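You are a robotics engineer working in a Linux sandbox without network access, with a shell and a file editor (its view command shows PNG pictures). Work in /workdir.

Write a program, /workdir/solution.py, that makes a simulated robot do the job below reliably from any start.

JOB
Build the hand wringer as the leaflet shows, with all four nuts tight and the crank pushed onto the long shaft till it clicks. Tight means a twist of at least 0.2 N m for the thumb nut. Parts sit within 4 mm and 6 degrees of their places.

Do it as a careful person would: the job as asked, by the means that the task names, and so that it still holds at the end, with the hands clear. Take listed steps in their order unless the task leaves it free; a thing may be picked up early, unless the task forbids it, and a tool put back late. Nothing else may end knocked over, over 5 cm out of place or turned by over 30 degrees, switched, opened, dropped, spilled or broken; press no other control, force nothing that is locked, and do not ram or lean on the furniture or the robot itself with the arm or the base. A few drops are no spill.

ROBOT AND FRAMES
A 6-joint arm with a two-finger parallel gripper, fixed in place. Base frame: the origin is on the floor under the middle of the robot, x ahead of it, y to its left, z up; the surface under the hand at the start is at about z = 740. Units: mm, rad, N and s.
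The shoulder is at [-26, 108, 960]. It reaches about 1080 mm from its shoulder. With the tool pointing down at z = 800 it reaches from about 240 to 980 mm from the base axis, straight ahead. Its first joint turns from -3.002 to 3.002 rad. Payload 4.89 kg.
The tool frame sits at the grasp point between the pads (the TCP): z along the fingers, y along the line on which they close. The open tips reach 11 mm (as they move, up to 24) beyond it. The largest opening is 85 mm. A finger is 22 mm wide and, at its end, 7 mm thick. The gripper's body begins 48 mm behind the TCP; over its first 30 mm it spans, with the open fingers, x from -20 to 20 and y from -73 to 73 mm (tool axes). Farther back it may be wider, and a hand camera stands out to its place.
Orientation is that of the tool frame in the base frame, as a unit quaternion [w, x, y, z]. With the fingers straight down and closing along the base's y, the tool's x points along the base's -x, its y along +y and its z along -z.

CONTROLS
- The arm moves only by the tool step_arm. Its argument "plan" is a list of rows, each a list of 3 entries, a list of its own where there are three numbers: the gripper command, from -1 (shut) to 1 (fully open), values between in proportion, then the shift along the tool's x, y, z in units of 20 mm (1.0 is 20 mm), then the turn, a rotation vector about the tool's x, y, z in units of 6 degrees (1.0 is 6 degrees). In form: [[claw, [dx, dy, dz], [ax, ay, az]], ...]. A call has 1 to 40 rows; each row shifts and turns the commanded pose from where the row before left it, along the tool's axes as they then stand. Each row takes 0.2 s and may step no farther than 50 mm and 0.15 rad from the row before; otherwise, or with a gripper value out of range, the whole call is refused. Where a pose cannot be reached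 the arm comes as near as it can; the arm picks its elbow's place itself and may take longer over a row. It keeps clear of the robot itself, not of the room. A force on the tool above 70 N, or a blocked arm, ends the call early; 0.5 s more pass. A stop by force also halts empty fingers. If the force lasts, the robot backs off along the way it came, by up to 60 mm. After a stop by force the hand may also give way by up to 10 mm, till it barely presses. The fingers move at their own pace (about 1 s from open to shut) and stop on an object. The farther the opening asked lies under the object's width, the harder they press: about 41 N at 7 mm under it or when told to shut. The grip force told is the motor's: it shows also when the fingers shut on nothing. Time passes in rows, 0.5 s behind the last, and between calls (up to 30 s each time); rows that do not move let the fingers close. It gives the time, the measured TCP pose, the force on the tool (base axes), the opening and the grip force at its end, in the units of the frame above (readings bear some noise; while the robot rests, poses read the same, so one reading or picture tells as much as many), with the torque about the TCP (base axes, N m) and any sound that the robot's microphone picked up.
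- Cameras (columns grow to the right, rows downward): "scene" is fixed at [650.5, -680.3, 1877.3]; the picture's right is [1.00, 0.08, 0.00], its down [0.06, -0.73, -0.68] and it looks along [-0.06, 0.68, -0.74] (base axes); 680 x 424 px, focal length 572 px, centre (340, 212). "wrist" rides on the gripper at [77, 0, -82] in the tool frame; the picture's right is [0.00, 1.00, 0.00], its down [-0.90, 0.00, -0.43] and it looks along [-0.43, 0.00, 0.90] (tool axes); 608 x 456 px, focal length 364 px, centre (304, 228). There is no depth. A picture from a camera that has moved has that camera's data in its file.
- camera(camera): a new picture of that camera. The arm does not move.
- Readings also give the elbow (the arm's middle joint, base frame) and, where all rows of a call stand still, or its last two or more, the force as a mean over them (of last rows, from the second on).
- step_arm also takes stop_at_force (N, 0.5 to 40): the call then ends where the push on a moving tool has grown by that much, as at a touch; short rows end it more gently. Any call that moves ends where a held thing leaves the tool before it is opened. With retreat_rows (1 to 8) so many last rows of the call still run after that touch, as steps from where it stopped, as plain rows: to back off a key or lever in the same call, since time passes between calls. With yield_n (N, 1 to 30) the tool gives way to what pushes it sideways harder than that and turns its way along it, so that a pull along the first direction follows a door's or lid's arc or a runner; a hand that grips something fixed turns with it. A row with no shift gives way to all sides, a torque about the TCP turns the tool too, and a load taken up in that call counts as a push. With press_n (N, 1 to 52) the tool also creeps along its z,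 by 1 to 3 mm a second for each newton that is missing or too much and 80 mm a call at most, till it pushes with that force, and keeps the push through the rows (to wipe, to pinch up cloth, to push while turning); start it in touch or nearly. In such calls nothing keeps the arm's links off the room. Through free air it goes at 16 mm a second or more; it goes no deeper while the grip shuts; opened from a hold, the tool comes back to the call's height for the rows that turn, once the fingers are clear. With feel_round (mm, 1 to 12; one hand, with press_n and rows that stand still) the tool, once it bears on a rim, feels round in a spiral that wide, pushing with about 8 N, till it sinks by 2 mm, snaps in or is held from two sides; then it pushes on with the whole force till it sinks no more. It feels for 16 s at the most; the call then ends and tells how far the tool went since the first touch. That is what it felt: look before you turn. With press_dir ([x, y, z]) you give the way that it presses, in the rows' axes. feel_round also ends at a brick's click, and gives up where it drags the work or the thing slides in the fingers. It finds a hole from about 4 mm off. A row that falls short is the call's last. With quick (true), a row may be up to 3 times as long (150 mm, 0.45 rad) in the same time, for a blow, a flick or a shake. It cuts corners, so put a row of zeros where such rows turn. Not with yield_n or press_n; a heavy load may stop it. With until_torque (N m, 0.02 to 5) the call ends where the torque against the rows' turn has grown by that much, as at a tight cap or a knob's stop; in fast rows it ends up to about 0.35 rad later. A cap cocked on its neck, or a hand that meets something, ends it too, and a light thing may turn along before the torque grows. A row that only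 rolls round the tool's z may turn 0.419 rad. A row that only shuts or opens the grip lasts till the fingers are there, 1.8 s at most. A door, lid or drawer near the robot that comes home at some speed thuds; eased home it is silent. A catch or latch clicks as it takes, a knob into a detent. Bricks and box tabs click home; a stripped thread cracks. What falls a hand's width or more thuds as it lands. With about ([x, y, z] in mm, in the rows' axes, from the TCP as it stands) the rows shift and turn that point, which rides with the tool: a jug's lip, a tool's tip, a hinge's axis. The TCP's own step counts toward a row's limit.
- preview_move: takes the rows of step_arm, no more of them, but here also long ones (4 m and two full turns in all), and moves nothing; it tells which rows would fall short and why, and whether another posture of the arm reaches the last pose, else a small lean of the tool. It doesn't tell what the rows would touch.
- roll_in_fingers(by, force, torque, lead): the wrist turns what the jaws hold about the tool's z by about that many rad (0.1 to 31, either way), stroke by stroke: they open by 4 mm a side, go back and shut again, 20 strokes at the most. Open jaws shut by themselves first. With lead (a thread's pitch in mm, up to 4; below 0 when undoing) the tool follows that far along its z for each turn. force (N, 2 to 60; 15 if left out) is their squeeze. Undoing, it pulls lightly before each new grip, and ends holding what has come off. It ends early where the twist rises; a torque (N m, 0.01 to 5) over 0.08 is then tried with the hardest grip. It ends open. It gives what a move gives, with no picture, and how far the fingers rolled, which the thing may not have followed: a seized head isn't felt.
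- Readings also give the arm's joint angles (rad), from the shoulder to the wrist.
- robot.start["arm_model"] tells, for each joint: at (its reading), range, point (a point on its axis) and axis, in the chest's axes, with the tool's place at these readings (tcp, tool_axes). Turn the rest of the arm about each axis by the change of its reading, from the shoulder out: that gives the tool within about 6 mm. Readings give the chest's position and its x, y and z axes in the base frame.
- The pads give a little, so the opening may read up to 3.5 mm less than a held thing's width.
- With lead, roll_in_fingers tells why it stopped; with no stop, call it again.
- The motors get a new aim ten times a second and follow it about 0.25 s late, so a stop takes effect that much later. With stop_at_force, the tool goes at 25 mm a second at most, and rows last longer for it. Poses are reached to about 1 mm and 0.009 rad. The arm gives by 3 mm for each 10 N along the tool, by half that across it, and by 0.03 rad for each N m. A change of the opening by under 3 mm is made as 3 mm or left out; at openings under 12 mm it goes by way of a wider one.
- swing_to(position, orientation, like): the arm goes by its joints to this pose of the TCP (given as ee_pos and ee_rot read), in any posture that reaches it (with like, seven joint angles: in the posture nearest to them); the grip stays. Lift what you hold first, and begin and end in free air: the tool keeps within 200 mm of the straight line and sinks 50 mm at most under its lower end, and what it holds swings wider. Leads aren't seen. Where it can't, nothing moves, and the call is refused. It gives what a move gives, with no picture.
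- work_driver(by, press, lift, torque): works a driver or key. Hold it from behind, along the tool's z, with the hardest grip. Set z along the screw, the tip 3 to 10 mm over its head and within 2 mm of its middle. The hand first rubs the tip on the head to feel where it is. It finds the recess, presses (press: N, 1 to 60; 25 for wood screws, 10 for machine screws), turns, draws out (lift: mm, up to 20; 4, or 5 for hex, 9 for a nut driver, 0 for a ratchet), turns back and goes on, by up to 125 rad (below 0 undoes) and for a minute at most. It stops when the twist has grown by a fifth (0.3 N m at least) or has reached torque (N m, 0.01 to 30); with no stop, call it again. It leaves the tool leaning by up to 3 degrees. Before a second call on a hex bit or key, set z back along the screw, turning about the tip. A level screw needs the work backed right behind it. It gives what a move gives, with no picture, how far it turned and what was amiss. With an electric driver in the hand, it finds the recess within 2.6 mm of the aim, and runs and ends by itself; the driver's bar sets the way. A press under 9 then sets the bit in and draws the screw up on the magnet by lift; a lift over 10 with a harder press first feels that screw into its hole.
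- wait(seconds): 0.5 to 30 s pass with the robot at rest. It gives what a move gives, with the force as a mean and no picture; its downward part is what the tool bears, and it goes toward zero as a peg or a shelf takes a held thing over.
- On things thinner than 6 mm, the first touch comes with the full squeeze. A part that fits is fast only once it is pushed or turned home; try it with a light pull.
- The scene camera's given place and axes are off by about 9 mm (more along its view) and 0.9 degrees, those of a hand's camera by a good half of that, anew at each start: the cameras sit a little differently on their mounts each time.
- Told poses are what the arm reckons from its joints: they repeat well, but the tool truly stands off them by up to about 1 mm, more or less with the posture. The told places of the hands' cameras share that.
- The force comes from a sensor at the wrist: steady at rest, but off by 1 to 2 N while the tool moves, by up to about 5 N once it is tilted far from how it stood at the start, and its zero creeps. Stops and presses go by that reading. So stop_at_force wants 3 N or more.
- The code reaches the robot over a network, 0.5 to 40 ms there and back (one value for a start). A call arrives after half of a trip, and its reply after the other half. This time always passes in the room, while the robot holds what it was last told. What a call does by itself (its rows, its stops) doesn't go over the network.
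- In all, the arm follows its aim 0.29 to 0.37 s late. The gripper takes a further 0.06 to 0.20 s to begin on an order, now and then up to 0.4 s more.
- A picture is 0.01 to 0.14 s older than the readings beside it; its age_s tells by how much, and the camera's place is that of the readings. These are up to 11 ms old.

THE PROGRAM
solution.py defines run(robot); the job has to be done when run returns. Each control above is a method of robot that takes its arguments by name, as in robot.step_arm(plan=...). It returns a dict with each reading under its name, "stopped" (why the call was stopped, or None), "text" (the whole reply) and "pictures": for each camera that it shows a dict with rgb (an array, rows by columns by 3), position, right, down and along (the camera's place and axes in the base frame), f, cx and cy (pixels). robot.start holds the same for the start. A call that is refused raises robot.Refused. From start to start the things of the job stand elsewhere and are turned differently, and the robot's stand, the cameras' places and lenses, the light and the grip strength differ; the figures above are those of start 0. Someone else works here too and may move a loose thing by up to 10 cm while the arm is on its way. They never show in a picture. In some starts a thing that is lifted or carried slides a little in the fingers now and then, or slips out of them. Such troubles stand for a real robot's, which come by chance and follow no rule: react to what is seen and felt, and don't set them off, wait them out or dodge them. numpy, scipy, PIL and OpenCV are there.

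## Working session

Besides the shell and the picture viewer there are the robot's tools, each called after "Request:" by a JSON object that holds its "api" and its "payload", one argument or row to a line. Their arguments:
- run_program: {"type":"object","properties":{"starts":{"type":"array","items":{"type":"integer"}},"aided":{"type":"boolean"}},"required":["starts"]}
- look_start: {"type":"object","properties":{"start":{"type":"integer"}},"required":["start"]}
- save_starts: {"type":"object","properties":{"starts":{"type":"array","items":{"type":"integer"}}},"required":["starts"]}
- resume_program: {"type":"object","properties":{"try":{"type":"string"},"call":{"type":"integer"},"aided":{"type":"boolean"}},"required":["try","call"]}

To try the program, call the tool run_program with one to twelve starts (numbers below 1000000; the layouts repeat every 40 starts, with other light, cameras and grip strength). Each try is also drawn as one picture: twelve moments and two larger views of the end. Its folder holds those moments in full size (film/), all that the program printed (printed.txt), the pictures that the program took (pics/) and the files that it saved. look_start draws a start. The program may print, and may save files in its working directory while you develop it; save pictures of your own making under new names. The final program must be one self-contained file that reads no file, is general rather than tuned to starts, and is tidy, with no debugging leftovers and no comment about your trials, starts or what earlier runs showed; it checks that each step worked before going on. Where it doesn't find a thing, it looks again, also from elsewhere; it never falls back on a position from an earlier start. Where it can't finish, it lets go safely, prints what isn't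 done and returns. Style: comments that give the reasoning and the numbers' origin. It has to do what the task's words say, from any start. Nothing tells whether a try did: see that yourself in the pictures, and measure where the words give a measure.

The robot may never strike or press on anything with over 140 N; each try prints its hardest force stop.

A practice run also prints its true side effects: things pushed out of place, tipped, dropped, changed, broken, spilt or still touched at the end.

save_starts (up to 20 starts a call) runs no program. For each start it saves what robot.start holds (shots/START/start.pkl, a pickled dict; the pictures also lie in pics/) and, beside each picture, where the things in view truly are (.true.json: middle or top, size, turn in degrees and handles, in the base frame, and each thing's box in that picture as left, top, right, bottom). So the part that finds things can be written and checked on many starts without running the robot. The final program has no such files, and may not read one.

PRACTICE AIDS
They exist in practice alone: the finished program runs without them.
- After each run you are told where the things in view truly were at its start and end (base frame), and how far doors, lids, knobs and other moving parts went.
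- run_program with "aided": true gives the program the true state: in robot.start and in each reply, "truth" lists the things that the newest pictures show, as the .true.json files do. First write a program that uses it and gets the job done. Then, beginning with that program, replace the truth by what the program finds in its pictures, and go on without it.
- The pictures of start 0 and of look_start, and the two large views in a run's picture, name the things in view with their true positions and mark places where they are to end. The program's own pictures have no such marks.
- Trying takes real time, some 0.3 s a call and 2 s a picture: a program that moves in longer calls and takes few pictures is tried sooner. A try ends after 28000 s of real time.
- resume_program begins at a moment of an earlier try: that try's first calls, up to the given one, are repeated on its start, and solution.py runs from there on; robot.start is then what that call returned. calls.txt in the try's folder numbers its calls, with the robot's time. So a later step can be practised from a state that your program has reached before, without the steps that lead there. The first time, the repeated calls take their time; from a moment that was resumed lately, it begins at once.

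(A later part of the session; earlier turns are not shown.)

Request:
{"api": "run_program", "payload": {
  "starts": [0,3,4,6,12,13,16,26,29,30,34,37]
}}

```text
start 0: the program ran to its end; ended at 28 s after 14 calls; force stops 0; side effects: none; picture: runs/010_start0/film.png
truly, at the start (base frame, mm): lower bearing block middle [642.0, 274.0, 749.0], turned -137.0 degrees; middle bearing block middle [370.0, 366.0, 762.0], turned -163.0 degrees; upper bearing block middle [515.0, 295.0, 754.0], turned -171.0 degrees; rubber buffer middle [797.0, 219.0, 750.0], turned 57.0 degrees; lower bearing block middle [446.0, 399.0, 749.0], turned 110.0 degrees; middle bearing block middle [835.0, 500.0, 762.0], turned 85.0 degrees; upper bearing block middle [976.0, 173.0, 754.0], turned 155.0 degrees; rubber buffer middle [693.0, 52.0, 750.0], turned -89.0 degrees; drive roller middle [376.0, 558.0, 768.0], turned -42.0 degrees; pressure roller middle [325.0, 622.0, 768.0], turned -42.0 degrees; top bar middle [465.0, 526.0, 746.0], turned 45.0 degrees; drip pan middle [910.0, 286.0, 753.0], turned 43.0 degrees; thumb nut middle [778.0, 153.0, 748.0], turned -9.0 degrees; thumb nut middle [659.0, 175.0, 748.0], turned -141.0 degrees; thumb nut middle [592.0, 150.0, 748.0], turned -155.0 degrees; thumb nut middle [877.0, -88.0, 748.0], turned -89.0 degrees
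truly, at the end (base frame, mm): lower bearing block middle [642.0, 274.0, 749.0], turned -137.0 degrees; middle bearing block middle [370.0, 366.0, 762.0], turned -163.0 degrees; upper bearing block middle [515.0, 295.0, 754.0], turned -171.0 degrees; rubber buffer middle [797.0, 219.0, 750.0], turned 57.0 degrees; lower bearing block middle [446.0, 399.0, 749.0], turned 110.0 degrees; middle bearing block middle [835.0, 500.0, 762.0], turned 85.0 degrees; upper bearing block middle [976.0, 173.0, 754.0], turned 155.0 degrees; rubber buffer middle [693.0, 52.0, 750.0], turned -89.0 degrees; drive roller middle [376.0, 558.0, 768.0], turned -42.0 degrees; top bar middle [465.0, 526.0, 746.0], turned 45.0 degrees; drip pan middle [910.0, 286.0, 753.0], turned 43.0 degrees; thumb nut middle [778.0, 153.0, 748.0], turned -9.0 degrees; thumb nut middle [659.0, 175.0, 748.0], turned -141.0 degrees; thumb nut middle [592.0, 150.0, 748.0], turned -155.0 degrees; thumb nut middle [877.0, -88.0, 748.0], turned -89.0 degrees; wringer crank middle [837.0, 53.0, 751.0], turned -62.0 degrees
(np.float32(0.8197216), np.float64(650.0), np.float64(345.0), 135)
0 -60 0 75 430 True 13 [0.503 0.003]
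-330 -60 0 75 430 True 11 [0.514 0.001]
-180 -120 0 75 430 True 12 [0.169 0.002]
40 60 0 75 430 True 11 [0.588 0.005]
330 -120 0 75 430 True 26 [0.454 0.005]
330 130 0 65 430 True 10 [0.639 0.001]
250 -40 0 75 430 True 15 [0.608 0.004]

start 3: the program ran to its end; ended at 26 s after 14 calls; force stops 0; side effects: none; picture: runs/010_start3/film.png
truly, at the start (base frame, mm): lower bearing block middle [519.0, 343.0, 749.0], turned -95.0 degrees; middle bearing block middle [853.0, 417.0, 762.0], turned 130.0 degrees; upper bearing block middle [535.0, 208.0, 754.0], turned -143.0 degrees; rubber buffer middle [535.0, 443.0, 750.0], turned -90.0 degrees; lower bearing block middle [815.0, 316.0, 749.0], turned -7.0 degrees; middle bearing block middle [431.0, 414.0, 762.0], turned 7.0 degrees; upper bearing block middle [579.0, 272.0, 754.0], turned -84.0 degrees; rubber buffer middle [605.0, 348.0, 750.0], turned -48.0 degrees; drive roller middle [365.0, 616.0, 768.0], turned -51.0 degrees; pressure roller middle [325.0, 687.0, 768.0], turned -51.0 degrees; top bar middle [513.0, 619.0, 746.0], turned 49.0 degrees; drip pan middle [1014.0, 399.0, 753.0], turned -102.0 degrees; thumb nut middle [677.0, 251.0, 748.0], turned -168.0 degrees; thumb nut middle [659.0, 115.0, 748.0], turned 55.0 degrees; thumb nut middle [709.0, 197.0, 748.0], turned 133.0 degrees; thumb nut middle [1010.0, 96.0, 748.0], turned 78.0 degrees
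truly, at the end (base frame, mm): lower bearing block middle [519.0, 343.0, 749.0], turned -95.0 degrees; middle bearing block middle [853.0, 417.0, 762.0], turned 130.0 degrees; upper bearing block middle [535.0, 208.0, 754.0], turned -143.0 degrees; rubber buffer middle [535.0, 443.0, 750.0], turned -90.0 degrees; lower bearing block middle [815.0, 316.0, 749.0], turned -7.0 degrees; middle bearing block middle [431.0, 414.0, 762.0], turned 7.0 degrees; upper bearing block middle [579.0, 272.0, 754.0], turned -84.0 degrees; rubber buffer middle [605.0, 348.0, 750.0], turned -48.0 degrees; drive roller middle [365.0, 616.0, 768.0], turned -51.0 degrees; pressure roller middle [325.0, 687.0, 768.0], turned -51.0 degrees; top bar middle [513.0, 619.0, 746.0], turned 49.0 degrees; drip pan middle [1014.0, 399.0, 753.0], turned -102.0 degrees; thumb nut middle [677.0, 251.0, 748.0], turned -168.0 degrees; thumb nut middle [659.0, 115.0, 748.0], turned 55.0 degrees; thumb nut middle [709.0, 197.0, 748.0], turned 133.0 degrees; thumb nut middle [1010.0, 96.0, 748.0], turned 78.0 degrees
(np.float32(0.8636515), np.float64(680.0), np.float64(430.0), 135)
0 -60 0 75 430 True 9 [0.633 0.004]
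-330 -60 0 75 430 True 11 [0.914 0.004]
-180 -120 0 75 430 True 13 [0.555 0.003]
40 60 0 75 430 True 11 [0.937 0.005]
330 -120 0 75 430 True 26 [0.718 0.004]
330 130 0 55 470 True 6 [0.816 0.003]
250 -40 0 75 430 True 14 [0.784 0.005]

start 4: the program ran to its end; ended at 29 s after 14 calls; force stops 0; side effects: none; picture: runs/010_start4/film.png
truly, at the start (base frame, mm): lower bearing block middle [581.0, -76.0, 749.0], turned 47.0 degrees; middle bearing block middle [632.0, -22.0, 762.0], turned -44.0 degrees; upper bearing block middle [482.0, -163.0, 754.0], turned -38.0 degrees; rubber buffer middle [673.0, -619.0, 750.0], turned -59.0 degrees; lower bearing block middle [619.0, -165.0, 749.0], turned 45.0 degrees; middle bearing block middle [553.0, -186.0, 762.0], turned -88.0 degrees; upper bearing block middle [323.0, -337.0, 754.0], turned -34.0 degrees; rubber buffer middle [497.0, -316.0, 750.0], turned 146.0 degrees; drive roller middle [882.0, -61.0, 768.0], turned -135.0 degrees; pressure roller middle [950.0, -13.0, 768.0], turned -135.0 degrees; top bar middle [809.0, -112.0, 746.0], turned -45.0 degrees; drip pan middle [495.0, -658.0, 753.0], turned -94.0 degrees; thumb nut middle [628.0, -497.0, 748.0], turned 5.0 degrees; thumb nut middle [497.0, -428.0, 748.0], turned 15.0 degrees; thumb nut middle [398.0, -279.0, 748.0], turned 180.0 degrees; thumb nut middle [251.0, -651.0, 748.0], turned 162.0 degrees
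truly, at the end (base frame, mm): lower bearing block middle [581.0, -76.0, 749.0], turned 47.0 degrees; middle bearing block middle [632.0, -22.0, 762.0], turned -44.0 degrees; upper bearing block middle [482.0, -163.0, 754.0], turned -38.0 degrees; rubber buffer middle [673.0, -619.0, 750.0], turned -59.0 degrees; lower bearing block middle [619.0, -165.0, 749.0], turned 45.0 degrees; middle bearing block middle [553.0, -186.0, 762.0], turned -88.0 degrees; upper bearing block middle [323.0, -337.0, 754.0], turned -34.0 degrees; rubber buffer middle [497.0, -316.0, 750.0], turned 146.0 degrees; drive roller middle [882.0, -61.0, 768.0], turned -135.0 degrees; pressure roller middle [950.0, -13.0, 768.0], turned -135.0 degrees; top bar middle [809.0, -112.0, 746.0], turned -45.0 degrees; drip pan middle [495.0, -658.0, 753.0], turned -94.0 degrees; thumb nut middle [628.0, -497.0, 748.0], turned 5.0 degrees; thumb nut middle [497.0, -428.0, 748.0], turned 15.0 degrees; thumb nut middle [398.0, -279.0, 748.0], turned 180.0 degrees; thumb nut middle [251.0, -651.0, 748.0], turned 162.0 degrees
(np.float32(0.76505923), np.float64(680.0), np.float64(-285.0), 45)
0 -60 0 75 430 True 17 [1.235 0.005]
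-330 -60 0 75 430 True 11 [2.136 0.005]
-180 -120 0 75 430 True 13 [1.593 0.003]
40 60 0 75 430 True 11 [1.578 0.003]
330 -120 0 75 430 True 27 [0.574 0.004]
330 130 0 75 430 True 11 [1.385 0.004]
250 -40 0 75 430 True 15 [0.415 0.003]

start 6: the program ran to its end; ended at 30 s after 14 calls; force stops 0; side effects: none; picture: runs/010_start6/film.png
truly, at the start (base frame, mm): lower bearing block middle [420.0, -374.0, 749.0], turned 116.0 degrees; middle bearing block middle [396.0, -276.0, 762.0], turned 33.0 degrees; upper bearing block middle [738.0, -400.0, 754.0], turned 34.0 degrees; rubber buffer middle [732.0, -481.0, 750.0], turned 97.0 degrees; lower bearing block middle [487.0, -356.0, 749.0], turned 8.0 degrees; middle bearing block middle [357.0, -470.0, 762.0], turned 34.0 degrees; upper bearing block middle [342.0, -559.0, 754.0], turned 3.0 degrees; rubber buffer middle [643.0, -644.0, 750.0], turned -135.0 degrees; drive roller middle [568.0, -23.0, 768.0], turned -88.0 degrees; pressure roller middle [578.0, 58.0, 768.0], turned -88.0 degrees; top bar middle [612.0, -178.0, 746.0], turned -5.0 degrees; drip pan middle [828.0, -576.0, 753.0], turned 13.0 degrees; thumb nut middle [425.0, -484.0, 748.0], turned 130.0 degrees; thumb nut middle [393.0, -587.0, 748.0], turned 109.0 degrees; thumb nut middle [605.0, -584.0, 748.0], turned -49.0 degrees; thumb nut middle [356.0, -684.0, 748.0], turned -144.0 degrees
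truly, at the end (base frame, mm): lower bearing block middle [420.0, -374.0, 749.0], turned 116.0 degrees; middle bearing block middle [396.0, -276.0, 762.0], turned 33.0 degrees; upper bearing block middle [738.0, -400.0, 754.0], turned 34.0 degrees; rubber buffer middle [732.0, -481.0, 750.0], turned 97.0 degrees; lower bearing block middle [487.0, -356.0, 749.0], turned 8.0 degrees; middle bearing block middle [357.0, -470.0, 762.0], turned 34.0 degrees; upper bearing block middle [342.0, -559.0, 754.0], turned 3.0 degrees; rubber buffer middle [643.0, -644.0, 750.0], turned -135.0 degrees; drive roller middle [568.0, -23.0, 768.0], turned -88.0 degrees; pressure roller middle [578.0, 58.0, 768.0], turned -88.0 degrees; top bar middle [612.0, -178.0, 746.0], turned -5.0 degrees; drip pan middle [828.0, -576.0, 753.0], turned 13.0 degrees; thumb nut middle [425.0, -484.0, 748.0], turned 130.0 degrees; thumb nut middle [393.0, -587.0, 748.0], turned 109.0 degrees; thumb nut middle [605.0, -584.0, 748.0], turned -49.0 degrees; thumb nut middle [356.0, -684.0, 748.0], turned -144.0 degrees
(np.float32(0.7008138), np.float64(590.0), np.float64(-435.0), 90)
0 -60 0 75 430 True 9 [0.56  0.003]
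-330 -60 0 75 430 True 11 [0.671 0.004]
-180 -120 0 75 430 True 12 [0.209 0.005]
40 60 0 75 430 True 11 [0.668 0.005]
330 -120 0 65 430 True 31 [0.393 0.002]
330 130 -20 55 470 True 12 [0.593 0.006]
250 -40 0 75 430 True 18 [0.503 0.004]

start 12: the program ran to its end; ended at 29 s after 14 calls; force stops 0; side effects: none; picture: runs/010_start12/film.png
truly, at the start (base frame, mm): lower bearing block middle [486.0, 434.0, 749.0], turned -96.0 degrees; middle bearing block middle [542.0, 288.0, 762.0], turned 23.0 degrees; upper bearing block middle [826.0, 562.0, 754.0], turned 54.0 degrees; rubber buffer middle [744.0, 87.0, 750.0], turned 121.0 degrees; lower bearing block middle [380.0, 401.0, 749.0], turned 43.0 degrees; middle bearing block middle [647.0, 311.0, 762.0], turned -24.0 degrees; upper bearing block middle [604.0, 216.0, 754.0], turned 13.0 degrees; rubber buffer middle [1011.0, 399.0, 750.0], turned 169.0 degrees; drive roller middle [352.0, 679.0, 768.0], turned -42.0 degrees; pressure roller middle [301.0, 744.0, 768.0], turned -42.0 degrees; top bar middle [457.0, 622.0, 746.0], turned 40.0 degrees; drip pan middle [856.0, 289.0, 753.0], turned -35.0 degrees; thumb nut middle [651.0, 158.0, 748.0], turned 75.0 degrees; thumb nut middle [711.0, 266.0, 748.0], turned 114.0 degrees; thumb nut middle [668.0, 78.0, 748.0], turned 155.0 degrees; thumb nut middle [902.0, 103.0, 748.0], turned 85.0 degrees
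truly, at the end (base frame, mm): lower bearing block middle [486.0, 434.0, 749.0], turned -96.0 degrees; middle bearing block middle [542.0, 288.0, 762.0], turned 23.0 degrees; rubber buffer middle [744.0, 87.0, 750.0], turned 121.0 degrees; lower bearing block middle [380.0, 401.0, 749.0], turned 43.0 degrees; middle bearing block middle [647.0, 311.0, 762.0], turned -24.0 degrees; upper bearing block middle [604.0, 216.0, 754.0], turned 13.0 degrees; rubber buffer middle [1011.0, 399.0, 750.0], turned 169.0 degrees; drive roller middle [352.0, 679.0, 768.0], turned -42.0 degrees; pressure roller middle [301.0, 744.0, 768.0], turned -42.0 degrees; drip pan middle [856.0, 289.0, 753.0], turned -35.0 degrees; thumb nut middle [651.0, 158.0, 748.0], turned 75.0 degrees; thumb nut middle [711.0, 266.0, 748.0], turned 114.0 degrees; thumb nut middle [668.0, 78.0, 748.0], turned 155.0 degrees; thumb nut middle [902.0, 103.0, 748.0], turned 85.0 degrees; wringer crank middle [767.0, 194.0, 751.0], turned -41.0 degrees
(np.float32(0.77492476), np.float64(635.0), np.float64(465.0), 135)
0 -60 0 75 430 True 14 [0.669 0.005]
-330 -60 0 75 430 True 11 [0.84  0.005]
-180 -120 0 75 430 True 13 [0.555 0.004]
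40 60 0 75 430 True 11 [0.298 0.006]
330 -120 0 75 430 True 26 [0.607 0.002]
330 130 -20 65 430 True 14 [0.68  0.004]
250 -40 0 75 430 True 18 [0.537 0.004]

start 13: the program ran to its end; ended at 26 s after 14 calls; force stops 0; side effects: none; picture: runs/010_start13/film.png
truly, at the start (base frame, mm): lower bearing block middle [450.0, 610.0, 749.0], turned -42.0 degrees; middle bearing block middle [509.0, 499.0, 762.0], turned -43.0 degrees; upper bearing block middle [607.0, 477.0, 754.0], turned 161.0 degrees; rubber buffer middle [654.0, 326.0, 750.0], turned -83.0 degrees; lower bearing block middle [493.0, 564.0, 749.0], turned 100.0 degrees; middle bearing block middle [517.0, 427.0, 762.0], turned -39.0 degrees; upper bearing block middle [807.0, 435.0, 754.0], turned -138.0 degrees; rubber buffer middle [806.0, 669.0, 750.0], turned -18.0 degrees; drive roller middle [365.0, 762.0, 768.0], turned -46.0 degrees; pressure roller middle [318.0, 830.0, 768.0], turned -46.0 degrees; top bar middle [467.0, 726.0, 746.0], turned 47.0 degrees; drip pan middle [930.0, 515.0, 753.0], turned -40.0 degrees; thumb nut middle [663.0, 406.0, 748.0], turned -6.0 degrees; thumb nut middle [771.0, 387.0, 748.0], turned -125.0 degrees; thumb nut middle [761.0, 245.0, 748.0], turned -2.0 degrees; thumb nut middle [705.0, 300.0, 748.0], turned -51.0 degrees
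truly, at the end (base frame, mm): lower bearing block middle [450.0, 610.0, 749.0], turned -42.0 degrees; middle bearing block middle [509.0, 499.0, 762.0], turned -43.0 degrees; upper bearing block middle [607.0, 477.0, 754.0], turned 161.0 degrees; rubber buffer middle [654.0, 326.0, 750.0], turned -83.0 degrees; lower bearing block middle [493.0, 564.0, 749.0], turned 100.0 degrees; middle bearing block middle [517.0, 427.0, 762.0], turned -39.0 degrees; upper bearing block middle [807.0, 435.0, 754.0], turned -138.0 degrees; rubber buffer middle [806.0, 669.0, 750.0], turned -18.0 degrees; drive roller middle [365.0, 762.0, 768.0], turned -46.0 degrees; pressure roller middle [318.0, 830.0, 768.0], turned -46.0 degrees; top bar middle [467.0, 726.0, 746.0], turned 47.0 degrees; drip pan middle [930.0, 515.0, 753.0], turned -40.0 degrees; thumb nut middle [663.0, 406.0, 748.0], turned -6.0 degrees; thumb nut middle [771.0, 387.0, 748.0], turned -125.0 degrees; thumb nut middle [761.0, 245.0, 748.0], turned -2.0 degrees; thumb nut middle [705.0, 300.0, 748.0], turned -51.0 degrees
(np.float32(0.74364805), np.float64(655.0), np.float64(615.0), 132)
0 -60 0 75 430 True 10 [0.352 0.003]
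-330 -60 0 65 430 True 15 [0.172 0.006]
-180 -120 0 75 430 True 13 [0.795 0.004]
40 60 100 65 430 True 16 [0.965 0.003]
330 -120 0 75 430 True 16 [0.51  0.002]
330 130 0 55 470 True 6 [0.528 0.005]
250 -40 0 75 430 True 14 [0.804 0.003]

start 16: the program ran to its end; ended at 25 s after 14 calls; force stops 0; side effects: none; picture: runs/010_start16/film.png
truly, at the start (base frame, mm): lower bearing block middle [623.0, 347.0, 749.0], turned 106.0 degrees; middle bearing block middle [684.0, 642.0, 762.0], turned -179.0 degrees; upper bearing block middle [877.0, 577.0, 754.0], turned -34.0 degrees; rubber buffer middle [738.0, 294.0, 750.0], turned -49.0 degrees; lower bearing block middle [501.0, 406.0, 749.0], turned -141.0 degrees; middle bearing block middle [555.0, 280.0, 762.0], turned 66.0 degrees; upper bearing block middle [644.0, 217.0, 754.0], turned 140.0 degrees; rubber buffer middle [817.0, 300.0, 750.0], turned 136.0 degrees; drive roller middle [413.0, 655.0, 768.0], turned -42.0 degrees; pressure roller middle [361.0, 719.0, 768.0], turned -42.0 degrees; top bar middle [527.0, 639.0, 746.0], turned -139.0 degrees; drip pan middle [973.0, 354.0, 753.0], turned 19.0 degrees; thumb nut middle [690.0, 181.0, 748.0], turned 95.0 degrees; thumb nut middle [706.0, 247.0, 748.0], turned 132.0 degrees; thumb nut middle [757.0, 161.0, 748.0], turned -164.0 degrees; thumb nut middle [1018.0, 141.0, 748.0], turned -64.0 degrees
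truly, at the end (base frame, mm): lower bearing block middle [623.0, 347.0, 749.0], turned 106.0 degrees; middle bearing block middle [684.0, 642.0, 762.0], turned -179.0 degrees; upper bearing block middle [877.0, 577.0, 754.0], turned -34.0 degrees; rubber buffer middle [738.0, 294.0, 750.0], turned -49.0 degrees; lower bearing block middle [501.0, 406.0, 749.0], turned -141.0 degrees; middle bearing block middle [555.0, 280.0, 762.0], turned 66.0 degrees; upper bearing block middle [644.0, 217.0, 754.0], turned 140.0 degrees; rubber buffer middle [817.0, 300.0, 750.0], turned 136.0 degrees; drive roller middle [413.0, 655.0, 768.0], turned -42.0 degrees; pressure roller middle [361.0, 719.0, 768.0], turned -42.0 degrees; top bar middle [527.0, 639.0, 746.0], turned -139.0 degrees; drip pan middle [973.0, 354.0, 753.0], turned 19.0 degrees; thumb nut middle [690.0, 181.0, 748.0], turned 95.0 degrees; thumb nut middle [706.0, 247.0, 748.0], turned 132.0 degrees; thumb nut middle [757.0, 161.0, 748.0], turned -164.0 degrees; thumb nut middle [1018.0, 141.0, 748.0], turned -64.0 degrees
(np.float32(0.79655766), np.float64(695.0), np.float64(485.0), 132)
0 -60 0 75 430 True 11 [0.667 0.001]
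-330 -60 0 75 430 True 11 [0.669 0.001]
-180 -120 0 75 430 True 13 [1.134 0.004]
40 60 70 65 430 True 9 [0.781 0.003]
330 -120 0 75 430 True 20 [0.149 0.004]
330 130 0 55 470 True 6 [1.196 0.002]
250 -40 0 75 430 True 14 [0.651 0.006]

start 26: the program ran to its end; ended at 27 s after 14 calls; force stops 0; side effects: none; picture: runs/010_start26/film.png
truly, at the start (base frame, mm): lower bearing block middle [443.0, 440.0, 749.0], turned -56.0 degrees; middle bearing block middle [545.0, 332.0, 762.0], turned -2.0 degrees; upper bearing block middle [671.0, 312.0, 754.0], turned 127.0 degrees; rubber buffer middle [896.0, 392.0, 750.0], turned -160.0 degrees; lower bearing block middle [536.0, 460.0, 749.0], turned -51.0 degrees; middle bearing block middle [394.0, 540.0, 762.0], turned -124.0 degrees; upper bearing block middle [593.0, 388.0, 754.0], turned -159.0 degrees; rubber buffer middle [839.0, 106.0, 750.0], turned -108.0 degrees; drive roller middle [415.0, 669.0, 768.0], turned -45.0 degrees; pressure roller middle [367.0, 736.0, 768.0], turned -45.0 degrees; top bar middle [537.0, 654.0, 746.0], turned 39.0 degrees; drip pan middle [1053.0, 373.0, 753.0], turned -8.0 degrees; thumb nut middle [730.0, 296.0, 748.0], turned -121.0 degrees; thumb nut middle [849.0, 489.0, 748.0], turned -69.0 degrees; thumb nut middle [792.0, 280.0, 748.0], turned 61.0 degrees; thumb nut middle [981.0, -9.0, 748.0], turned -170.0 degrees
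truly, at the end (base frame, mm): lower bearing block middle [443.0, 440.0, 749.0], turned -56.0 degrees; middle bearing block middle [545.0, 332.0, 762.0], turned -2.0 degrees; upper bearing block middle [671.0, 312.0, 754.0], turned 127.0 degrees; rubber buffer middle [896.0, 392.0, 750.0], turned -160.0 degrees; lower bearing block middle [536.0, 460.0, 749.0], turned -51.0 degrees; middle bearing block middle [394.0, 540.0, 762.0], turned -124.0 degrees; upper bearing block middle [593.0, 388.0, 754.0], turned -159.0 degrees; rubber buffer middle [839.0, 106.0, 750.0], turned -108.0 degrees; drive roller middle [415.0, 669.0, 768.0], turned -45.0 degrees; pressure roller middle [367.0, 736.0, 768.0], turned -45.0 degrees; top bar middle [537.0, 654.0, 746.0], turned 39.0 degrees; drip pan middle [1053.0, 373.0, 753.0], turned -8.0 degrees; thumb nut middle [730.0, 296.0, 748.0], turned -121.0 degrees; thumb nut middle [849.0, 489.0, 748.0], turned -69.0 degrees; thumb nut middle [792.0, 280.0, 748.0], turned 61.0 degrees; thumb nut middle [981.0, -9.0, 748.0], turned -170.0 degrees
(np.float32(0.7987373), np.float64(690.0), np.float64(485.0), 138)
0 -60 0 75 430 True 10 [0.967 0.005]
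-330 -60 0 75 430 True 11 [1.307 0.005]
-180 -120 0 75 430 True 13 [1.021 0.004]
40 60 40 65 430 True 16 [0.698 0.002]
330 -120 0 75 430 True 25 [0.959 0.004]
330 130 0 55 470 True 6 [1.498 0.003]
250 -40 0 75 430 True 14 [0.985 0.005]

start 29: the program ran to its end; ended at 27 s after 14 calls; force stops 0; side effects: none; picture: runs/010_start29/film.png
truly, at the start (base frame, mm): lower bearing block middle [421.0, 493.0, 749.0], turned 93.0 degrees; middle bearing block middle [711.0, 380.0, 762.0], turned 124.0 degrees; upper bearing block middle [673.0, 246.0, 754.0], turned -126.0 degrees; rubber buffer middle [689.0, 306.0, 750.0], turned 51.0 degrees; lower bearing block middle [579.0, 510.0, 749.0], turned 16.0 degrees; middle bearing block middle [825.0, 325.0, 762.0], turned -47.0 degrees; upper bearing block middle [865.0, 553.0, 754.0], turned 2.0 degrees; rubber buffer middle [628.0, 314.0, 750.0], turned -80.0 degrees; drive roller middle [448.0, 705.0, 768.0], turned -45.0 degrees; pressure roller middle [400.0, 772.0, 768.0], turned -45.0 degrees; top bar middle [534.0, 645.0, 746.0], turned 37.0 degrees; drip pan middle [1019.0, 382.0, 753.0], turned 101.0 degrees; thumb nut middle [792.0, 137.0, 748.0], turned 101.0 degrees; thumb nut middle [749.0, 251.0, 748.0], turned 2.0 degrees; thumb nut middle [856.0, 125.0, 748.0], turned -46.0 degrees; thumb nut middle [952.0, 133.0, 748.0], turned -26.0 degrees
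truly, at the end (base frame, mm): lower bearing block middle [421.0, 493.0, 749.0], turned 93.0 degrees; middle bearing block middle [711.0, 380.0, 762.0], turned 124.0 degrees; upper bearing block middle [673.0, 246.0, 754.0], turned -126.0 degrees; rubber buffer middle [689.0, 306.0, 750.0], turned 51.0 degrees; lower bearing block middle [579.0, 510.0, 749.0], turned 16.0 degrees; middle bearing block middle [825.0, 325.0, 762.0], turned -47.0 degrees; upper bearing block middle [865.0, 553.0, 754.0], turned 2.0 degrees; rubber buffer middle [628.0, 314.0, 750.0], turned -80.0 degrees; drive roller middle [448.0, 705.0, 768.0], turned -45.0 degrees; pressure roller middle [400.0, 772.0, 768.0], turned -45.0 degrees; top bar middle [534.0, 645.0, 746.0], turned 37.0 degrees; drip pan middle [1019.0, 382.0, 753.0], turned 101.0 degrees; thumb nut middle [792.0, 137.0, 748.0], turned 101.0 degrees; thumb nut middle [749.0, 251.0, 748.0], turned 2.0 degrees; thumb nut middle [856.0, 125.0, 748.0], turned -46.0 degrees; thumb nut middle [952.0, 133.0, 748.0], turned -26.0 degrees
(np.float32(0.7378321), np.float64(690.0), np.float64(515.0), 135)
0 -60 0 75 430 True 17 [0.446 0.004]
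-330 -60 0 75 430 True 11 [0.563 0.004]
-180 -120 0 75 430 True 13 [0.607 0.003]
40 60 70 65 430 True 13 [0.44  0.004]
330 -120 0 75 430 True 20 [0.948 0.004]
330 130 0 55 470 True 6 [1.166 0.003]
250 -40 0 75 430 True 14 [1.011 0.005]

start 30: the program ran to its end; ended at 29 s after 14 calls; force stops 0; side effects: none; picture: runs/010_start30/film.png
truly, at the start (base frame, mm): lower bearing block middle [499.0, 504.0, 749.0], turned -46.0 degrees; middle bearing block middle [914.0, 429.0, 762.0], turned 11.0 degrees; upper bearing block middle [585.0, 354.0, 754.0], turned -116.0 degrees; rubber buffer middle [656.0, 353.0, 750.0], turned 44.0 degrees; lower bearing block middle [638.0, 433.0, 749.0], turned 25.0 degrees; middle bearing block middle [716.0, 317.0, 762.0], turned 82.0 degrees; upper bearing block middle [571.0, 490.0, 754.0], turned -17.0 degrees; rubber buffer middle [615.0, 281.0, 750.0], turned 93.0 degrees; drive roller middle [441.0, 693.0, 768.0], turned -45.0 degrees; pressure roller middle [392.0, 760.0, 768.0], turned -45.0 degrees; top bar middle [528.0, 646.0, 746.0], turned 45.0 degrees; drip pan middle [1032.0, 291.0, 753.0], turned -61.0 degrees; thumb nut middle [789.0, 126.0, 748.0], turned -37.0 degrees; thumb nut middle [759.0, 222.0, 748.0], turned 22.0 degrees; thumb nut middle [847.0, 364.0, 748.0], turned 122.0 degrees; thumb nut middle [877.0, 112.0, 748.0], turned 140.0 degrees
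truly, at the end (base frame, mm): lower bearing block middle [499.0, 504.0, 749.0], turned -46.0 degrees; middle bearing block middle [914.0, 429.0, 762.0], turned 11.0 degrees; upper bearing block middle [585.0, 354.0, 754.0], turned -116.0 degrees; rubber buffer middle [656.0, 353.0, 750.0], turned 44.0 degrees; lower bearing block middle [638.0, 433.0, 749.0], turned 25.0 degrees; middle bearing block middle [716.0, 317.0, 762.0], turned 82.0 degrees; upper bearing block middle [571.0, 490.0, 754.0], turned -17.0 degrees; rubber buffer middle [615.0, 281.0, 750.0], turned 93.0 degrees; drive roller middle [441.0, 693.0, 768.0], turned -45.0 degrees; pressure roller middle [392.0, 760.0, 768.0], turned -45.0 degrees; top bar middle [528.0, 646.0, 746.0], turned 45.0 degrees; drip pan middle [1032.0, 291.0, 753.0], turned -61.0 degrees; thumb nut middle [789.0, 126.0, 748.0], turned -37.0 degrees; thumb nut middle [759.0, 222.0, 748.0], turned 22.0 degrees; thumb nut middle [847.0, 364.0, 748.0], turned 122.0 degrees; thumb nut middle [877.0, 112.0, 748.0], turned 140.0 degrees
(np.float32(0.8408531), np.float64(730.0), np.float64(555.0), 135)
0 -60 0 75 430 True 14 [0.322 0.003]
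-330 -60 0 75 430 True 11 [0.508 0.003]
-180 -120 0 75 430 True 13 [0.747 0.003]
40 60 100 65 430 True 16 [0.728 0.005]
330 -120 0 65 430 True 21 [0.476 0.002]
330 130 -20 55 470 True 14 [0.81  0.004]
250 -40 -40 65 430 True 17 [0.117 0.005]

start 34: the program ran to its end; ended at 28 s after 14 calls; force stops 0; side effects: none; picture: runs/010_start34/film.png
truly, at the start (base frame, mm): lower bearing block middle [663.0, 275.0, 749.0], turned -69.0 degrees; middle bearing block middle [573.0, 286.0, 762.0], turned 72.0 degrees; upper bearing block middle [650.0, 130.0, 754.0], turned -89.0 degrees; rubber buffer middle [537.0, -104.0, 750.0], turned 170.0 degrees; lower bearing block middle [548.0, 394.0, 749.0], turned 17.0 degrees; middle bearing block middle [578.0, 187.0, 762.0], turned -90.0 degrees; upper bearing block middle [591.0, 59.0, 754.0], turned 21.0 degrees; rubber buffer middle [667.0, 61.0, 750.0], turned 54.0 degrees; drive roller middle [688.0, 478.0, 768.0], turned -93.0 degrees; pressure roller middle [706.0, 559.0, 768.0], turned -93.0 degrees; top bar middle [723.0, 381.0, 746.0], turned -1.0 degrees; drip pan middle [910.0, -196.0, 753.0], turned -54.0 degrees; thumb nut middle [938.0, -43.0, 748.0], turned -95.0 degrees; thumb nut middle [643.0, -23.0, 748.0], turned 43.0 degrees; thumb nut middle [766.0, -87.0, 748.0], turned 112.0 degrees; thumb nut middle [597.0, -93.0, 748.0], turned 156.0 degrees
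truly, at the end (base frame, mm): lower bearing block middle [663.0, 275.0, 749.0], turned -69.0 degrees; middle bearing block middle [573.0, 286.0, 762.0], turned 72.0 degrees; upper bearing block middle [650.0, 130.0, 754.0], turned -89.0 degrees; rubber buffer middle [537.0, -104.0, 750.0], turned 170.0 degrees; lower bearing block middle [548.0, 394.0, 749.0], turned 17.0 degrees; middle bearing block middle [578.0, 187.0, 762.0], turned -90.0 degrees; upper bearing block middle [591.0, 59.0, 754.0], turned 21.0 degrees; rubber buffer middle [667.0, 61.0, 750.0], turned 54.0 degrees; drive roller middle [688.0, 478.0, 768.0], turned -93.0 degrees; top bar middle [723.0, 381.0, 746.0], turned -1.0 degrees; drip pan middle [910.0, -196.0, 753.0], turned -54.0 degrees; thumb nut middle [938.0, -43.0, 748.0], turned -95.0 degrees; thumb nut middle [643.0, -23.0, 748.0], turned 43.0 degrees; thumb nut middle [766.0, -87.0, 748.0], turned 112.0 degrees; thumb nut middle [597.0, -93.0, 748.0], turned 156.0 degrees; wringer crank middle [732.0, -183.0, 751.0], turned -121.0 degrees
(np.float32(0.7542116), np.float64(800.0), np.float64(155.0), 87)
0 -60 0 75 430 True 12 [0.317 0.003]
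-330 -60 0 65 430 True 15 [1.046 0.003]
-180 -120 0 75 430 True 13 [0.74  0.003]
40 60 0 75 430 True 11 [0.907 0.003]
330 -120 0 75 430 True 26 [1.24  0.003]
330 130 0 65 430 True 8 [1.218 0.005]
250 -40 0 75 430 True 15 [0.596 0.004]

start 37: the program ran to its end; ended at 26 s after 14 calls; force stops 0; side effects: none; picture: runs/010_start37/film.png
truly, at the start (base frame, mm): lower bearing block middle [522.0, 456.0, 749.0], turned -45.0 degrees; middle bearing block middle [666.0, 291.0, 762.0], turned -44.0 degrees; upper bearing block middle [759.0, 319.0, 754.0], turned 30.0 degrees; rubber buffer middle [669.0, 401.0, 750.0], turned -45.0 degrees; lower bearing block middle [461.0, 499.0, 749.0], turned -15.0 degrees; middle bearing block middle [584.0, 423.0, 762.0], turned 90.0 degrees; upper bearing block middle [828.0, 261.0, 754.0], turned 57.0 degrees; rubber buffer middle [780.0, 219.0, 750.0], turned -76.0 degrees; drive roller middle [470.0, 663.0, 768.0], turned -51.0 degrees; pressure roller middle [430.0, 735.0, 768.0], turned -51.0 degrees; top bar middle [594.0, 631.0, 746.0], turned 48.0 degrees; drip pan middle [1035.0, 405.0, 753.0], turned 160.0 degrees; thumb nut middle [975.0, 242.0, 748.0], turned -76.0 degrees; thumb nut middle [633.0, 374.0, 748.0], turned -54.0 degrees; thumb nut middle [921.0, 293.0, 748.0], turned 137.0 degrees; thumb nut middle [784.0, 159.0, 748.0], turned 52.0 degrees
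truly, at the end (base frame, mm): lower bearing block middle [522.0, 456.0, 749.0], turned -45.0 degrees; middle bearing block middle [666.0, 291.0, 762.0], turned -44.0 degrees; upper bearing block middle [759.0, 319.0, 754.0], turned 30.0 degrees; rubber buffer middle [669.0, 401.0, 750.0], turned -45.0 degrees; lower bearing block middle [461.0, 499.0, 749.0], turned -15.0 degrees; middle bearing block middle [584.0, 423.0, 762.0], turned 90.0 degrees; upper bearing block middle [828.0, 261.0, 754.0], turned 57.0 degrees; rubber buffer middle [780.0, 219.0, 750.0], turned -76.0 degrees; drive roller middle [470.0, 663.0, 768.0], turned -51.0 degrees; pressure roller middle [430.0, 735.0, 768.0], turned -51.0 degrees; top bar middle [594.0, 631.0, 746.0], turned 48.0 degrees; drip pan middle [1035.0, 405.0, 753.0], turned 160.0 degrees; thumb nut middle [975.0, 242.0, 748.0], turned -76.0 degrees; thumb nut middle [633.0, 374.0, 748.0], turned -54.0 degrees; thumb nut middle [921.0, 293.0, 748.0], turned 137.0 degrees; thumb nut middle [784.0, 159.0, 748.0], turned 52.0 degrees
(np.float32(0.7664941), np.float64(780.0), np.float64(430.0), 135)
0 -60 0 75 430 True 13 [0.437 0.006]
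-330 -60 0 75 430 True 11 [0.23  0.004]
-180 -120 0 75 430 True 13 [0.617 0.006]
40 60 70 65 430 True 14 [0.226 0.004]
330 -120 0 65 430 True 26 [0.347 0.005]
330 130 0 45 520 True 6 [0.577 0.003]
250 -40 -70 65 430 True 6 [0.264 0.006]
```

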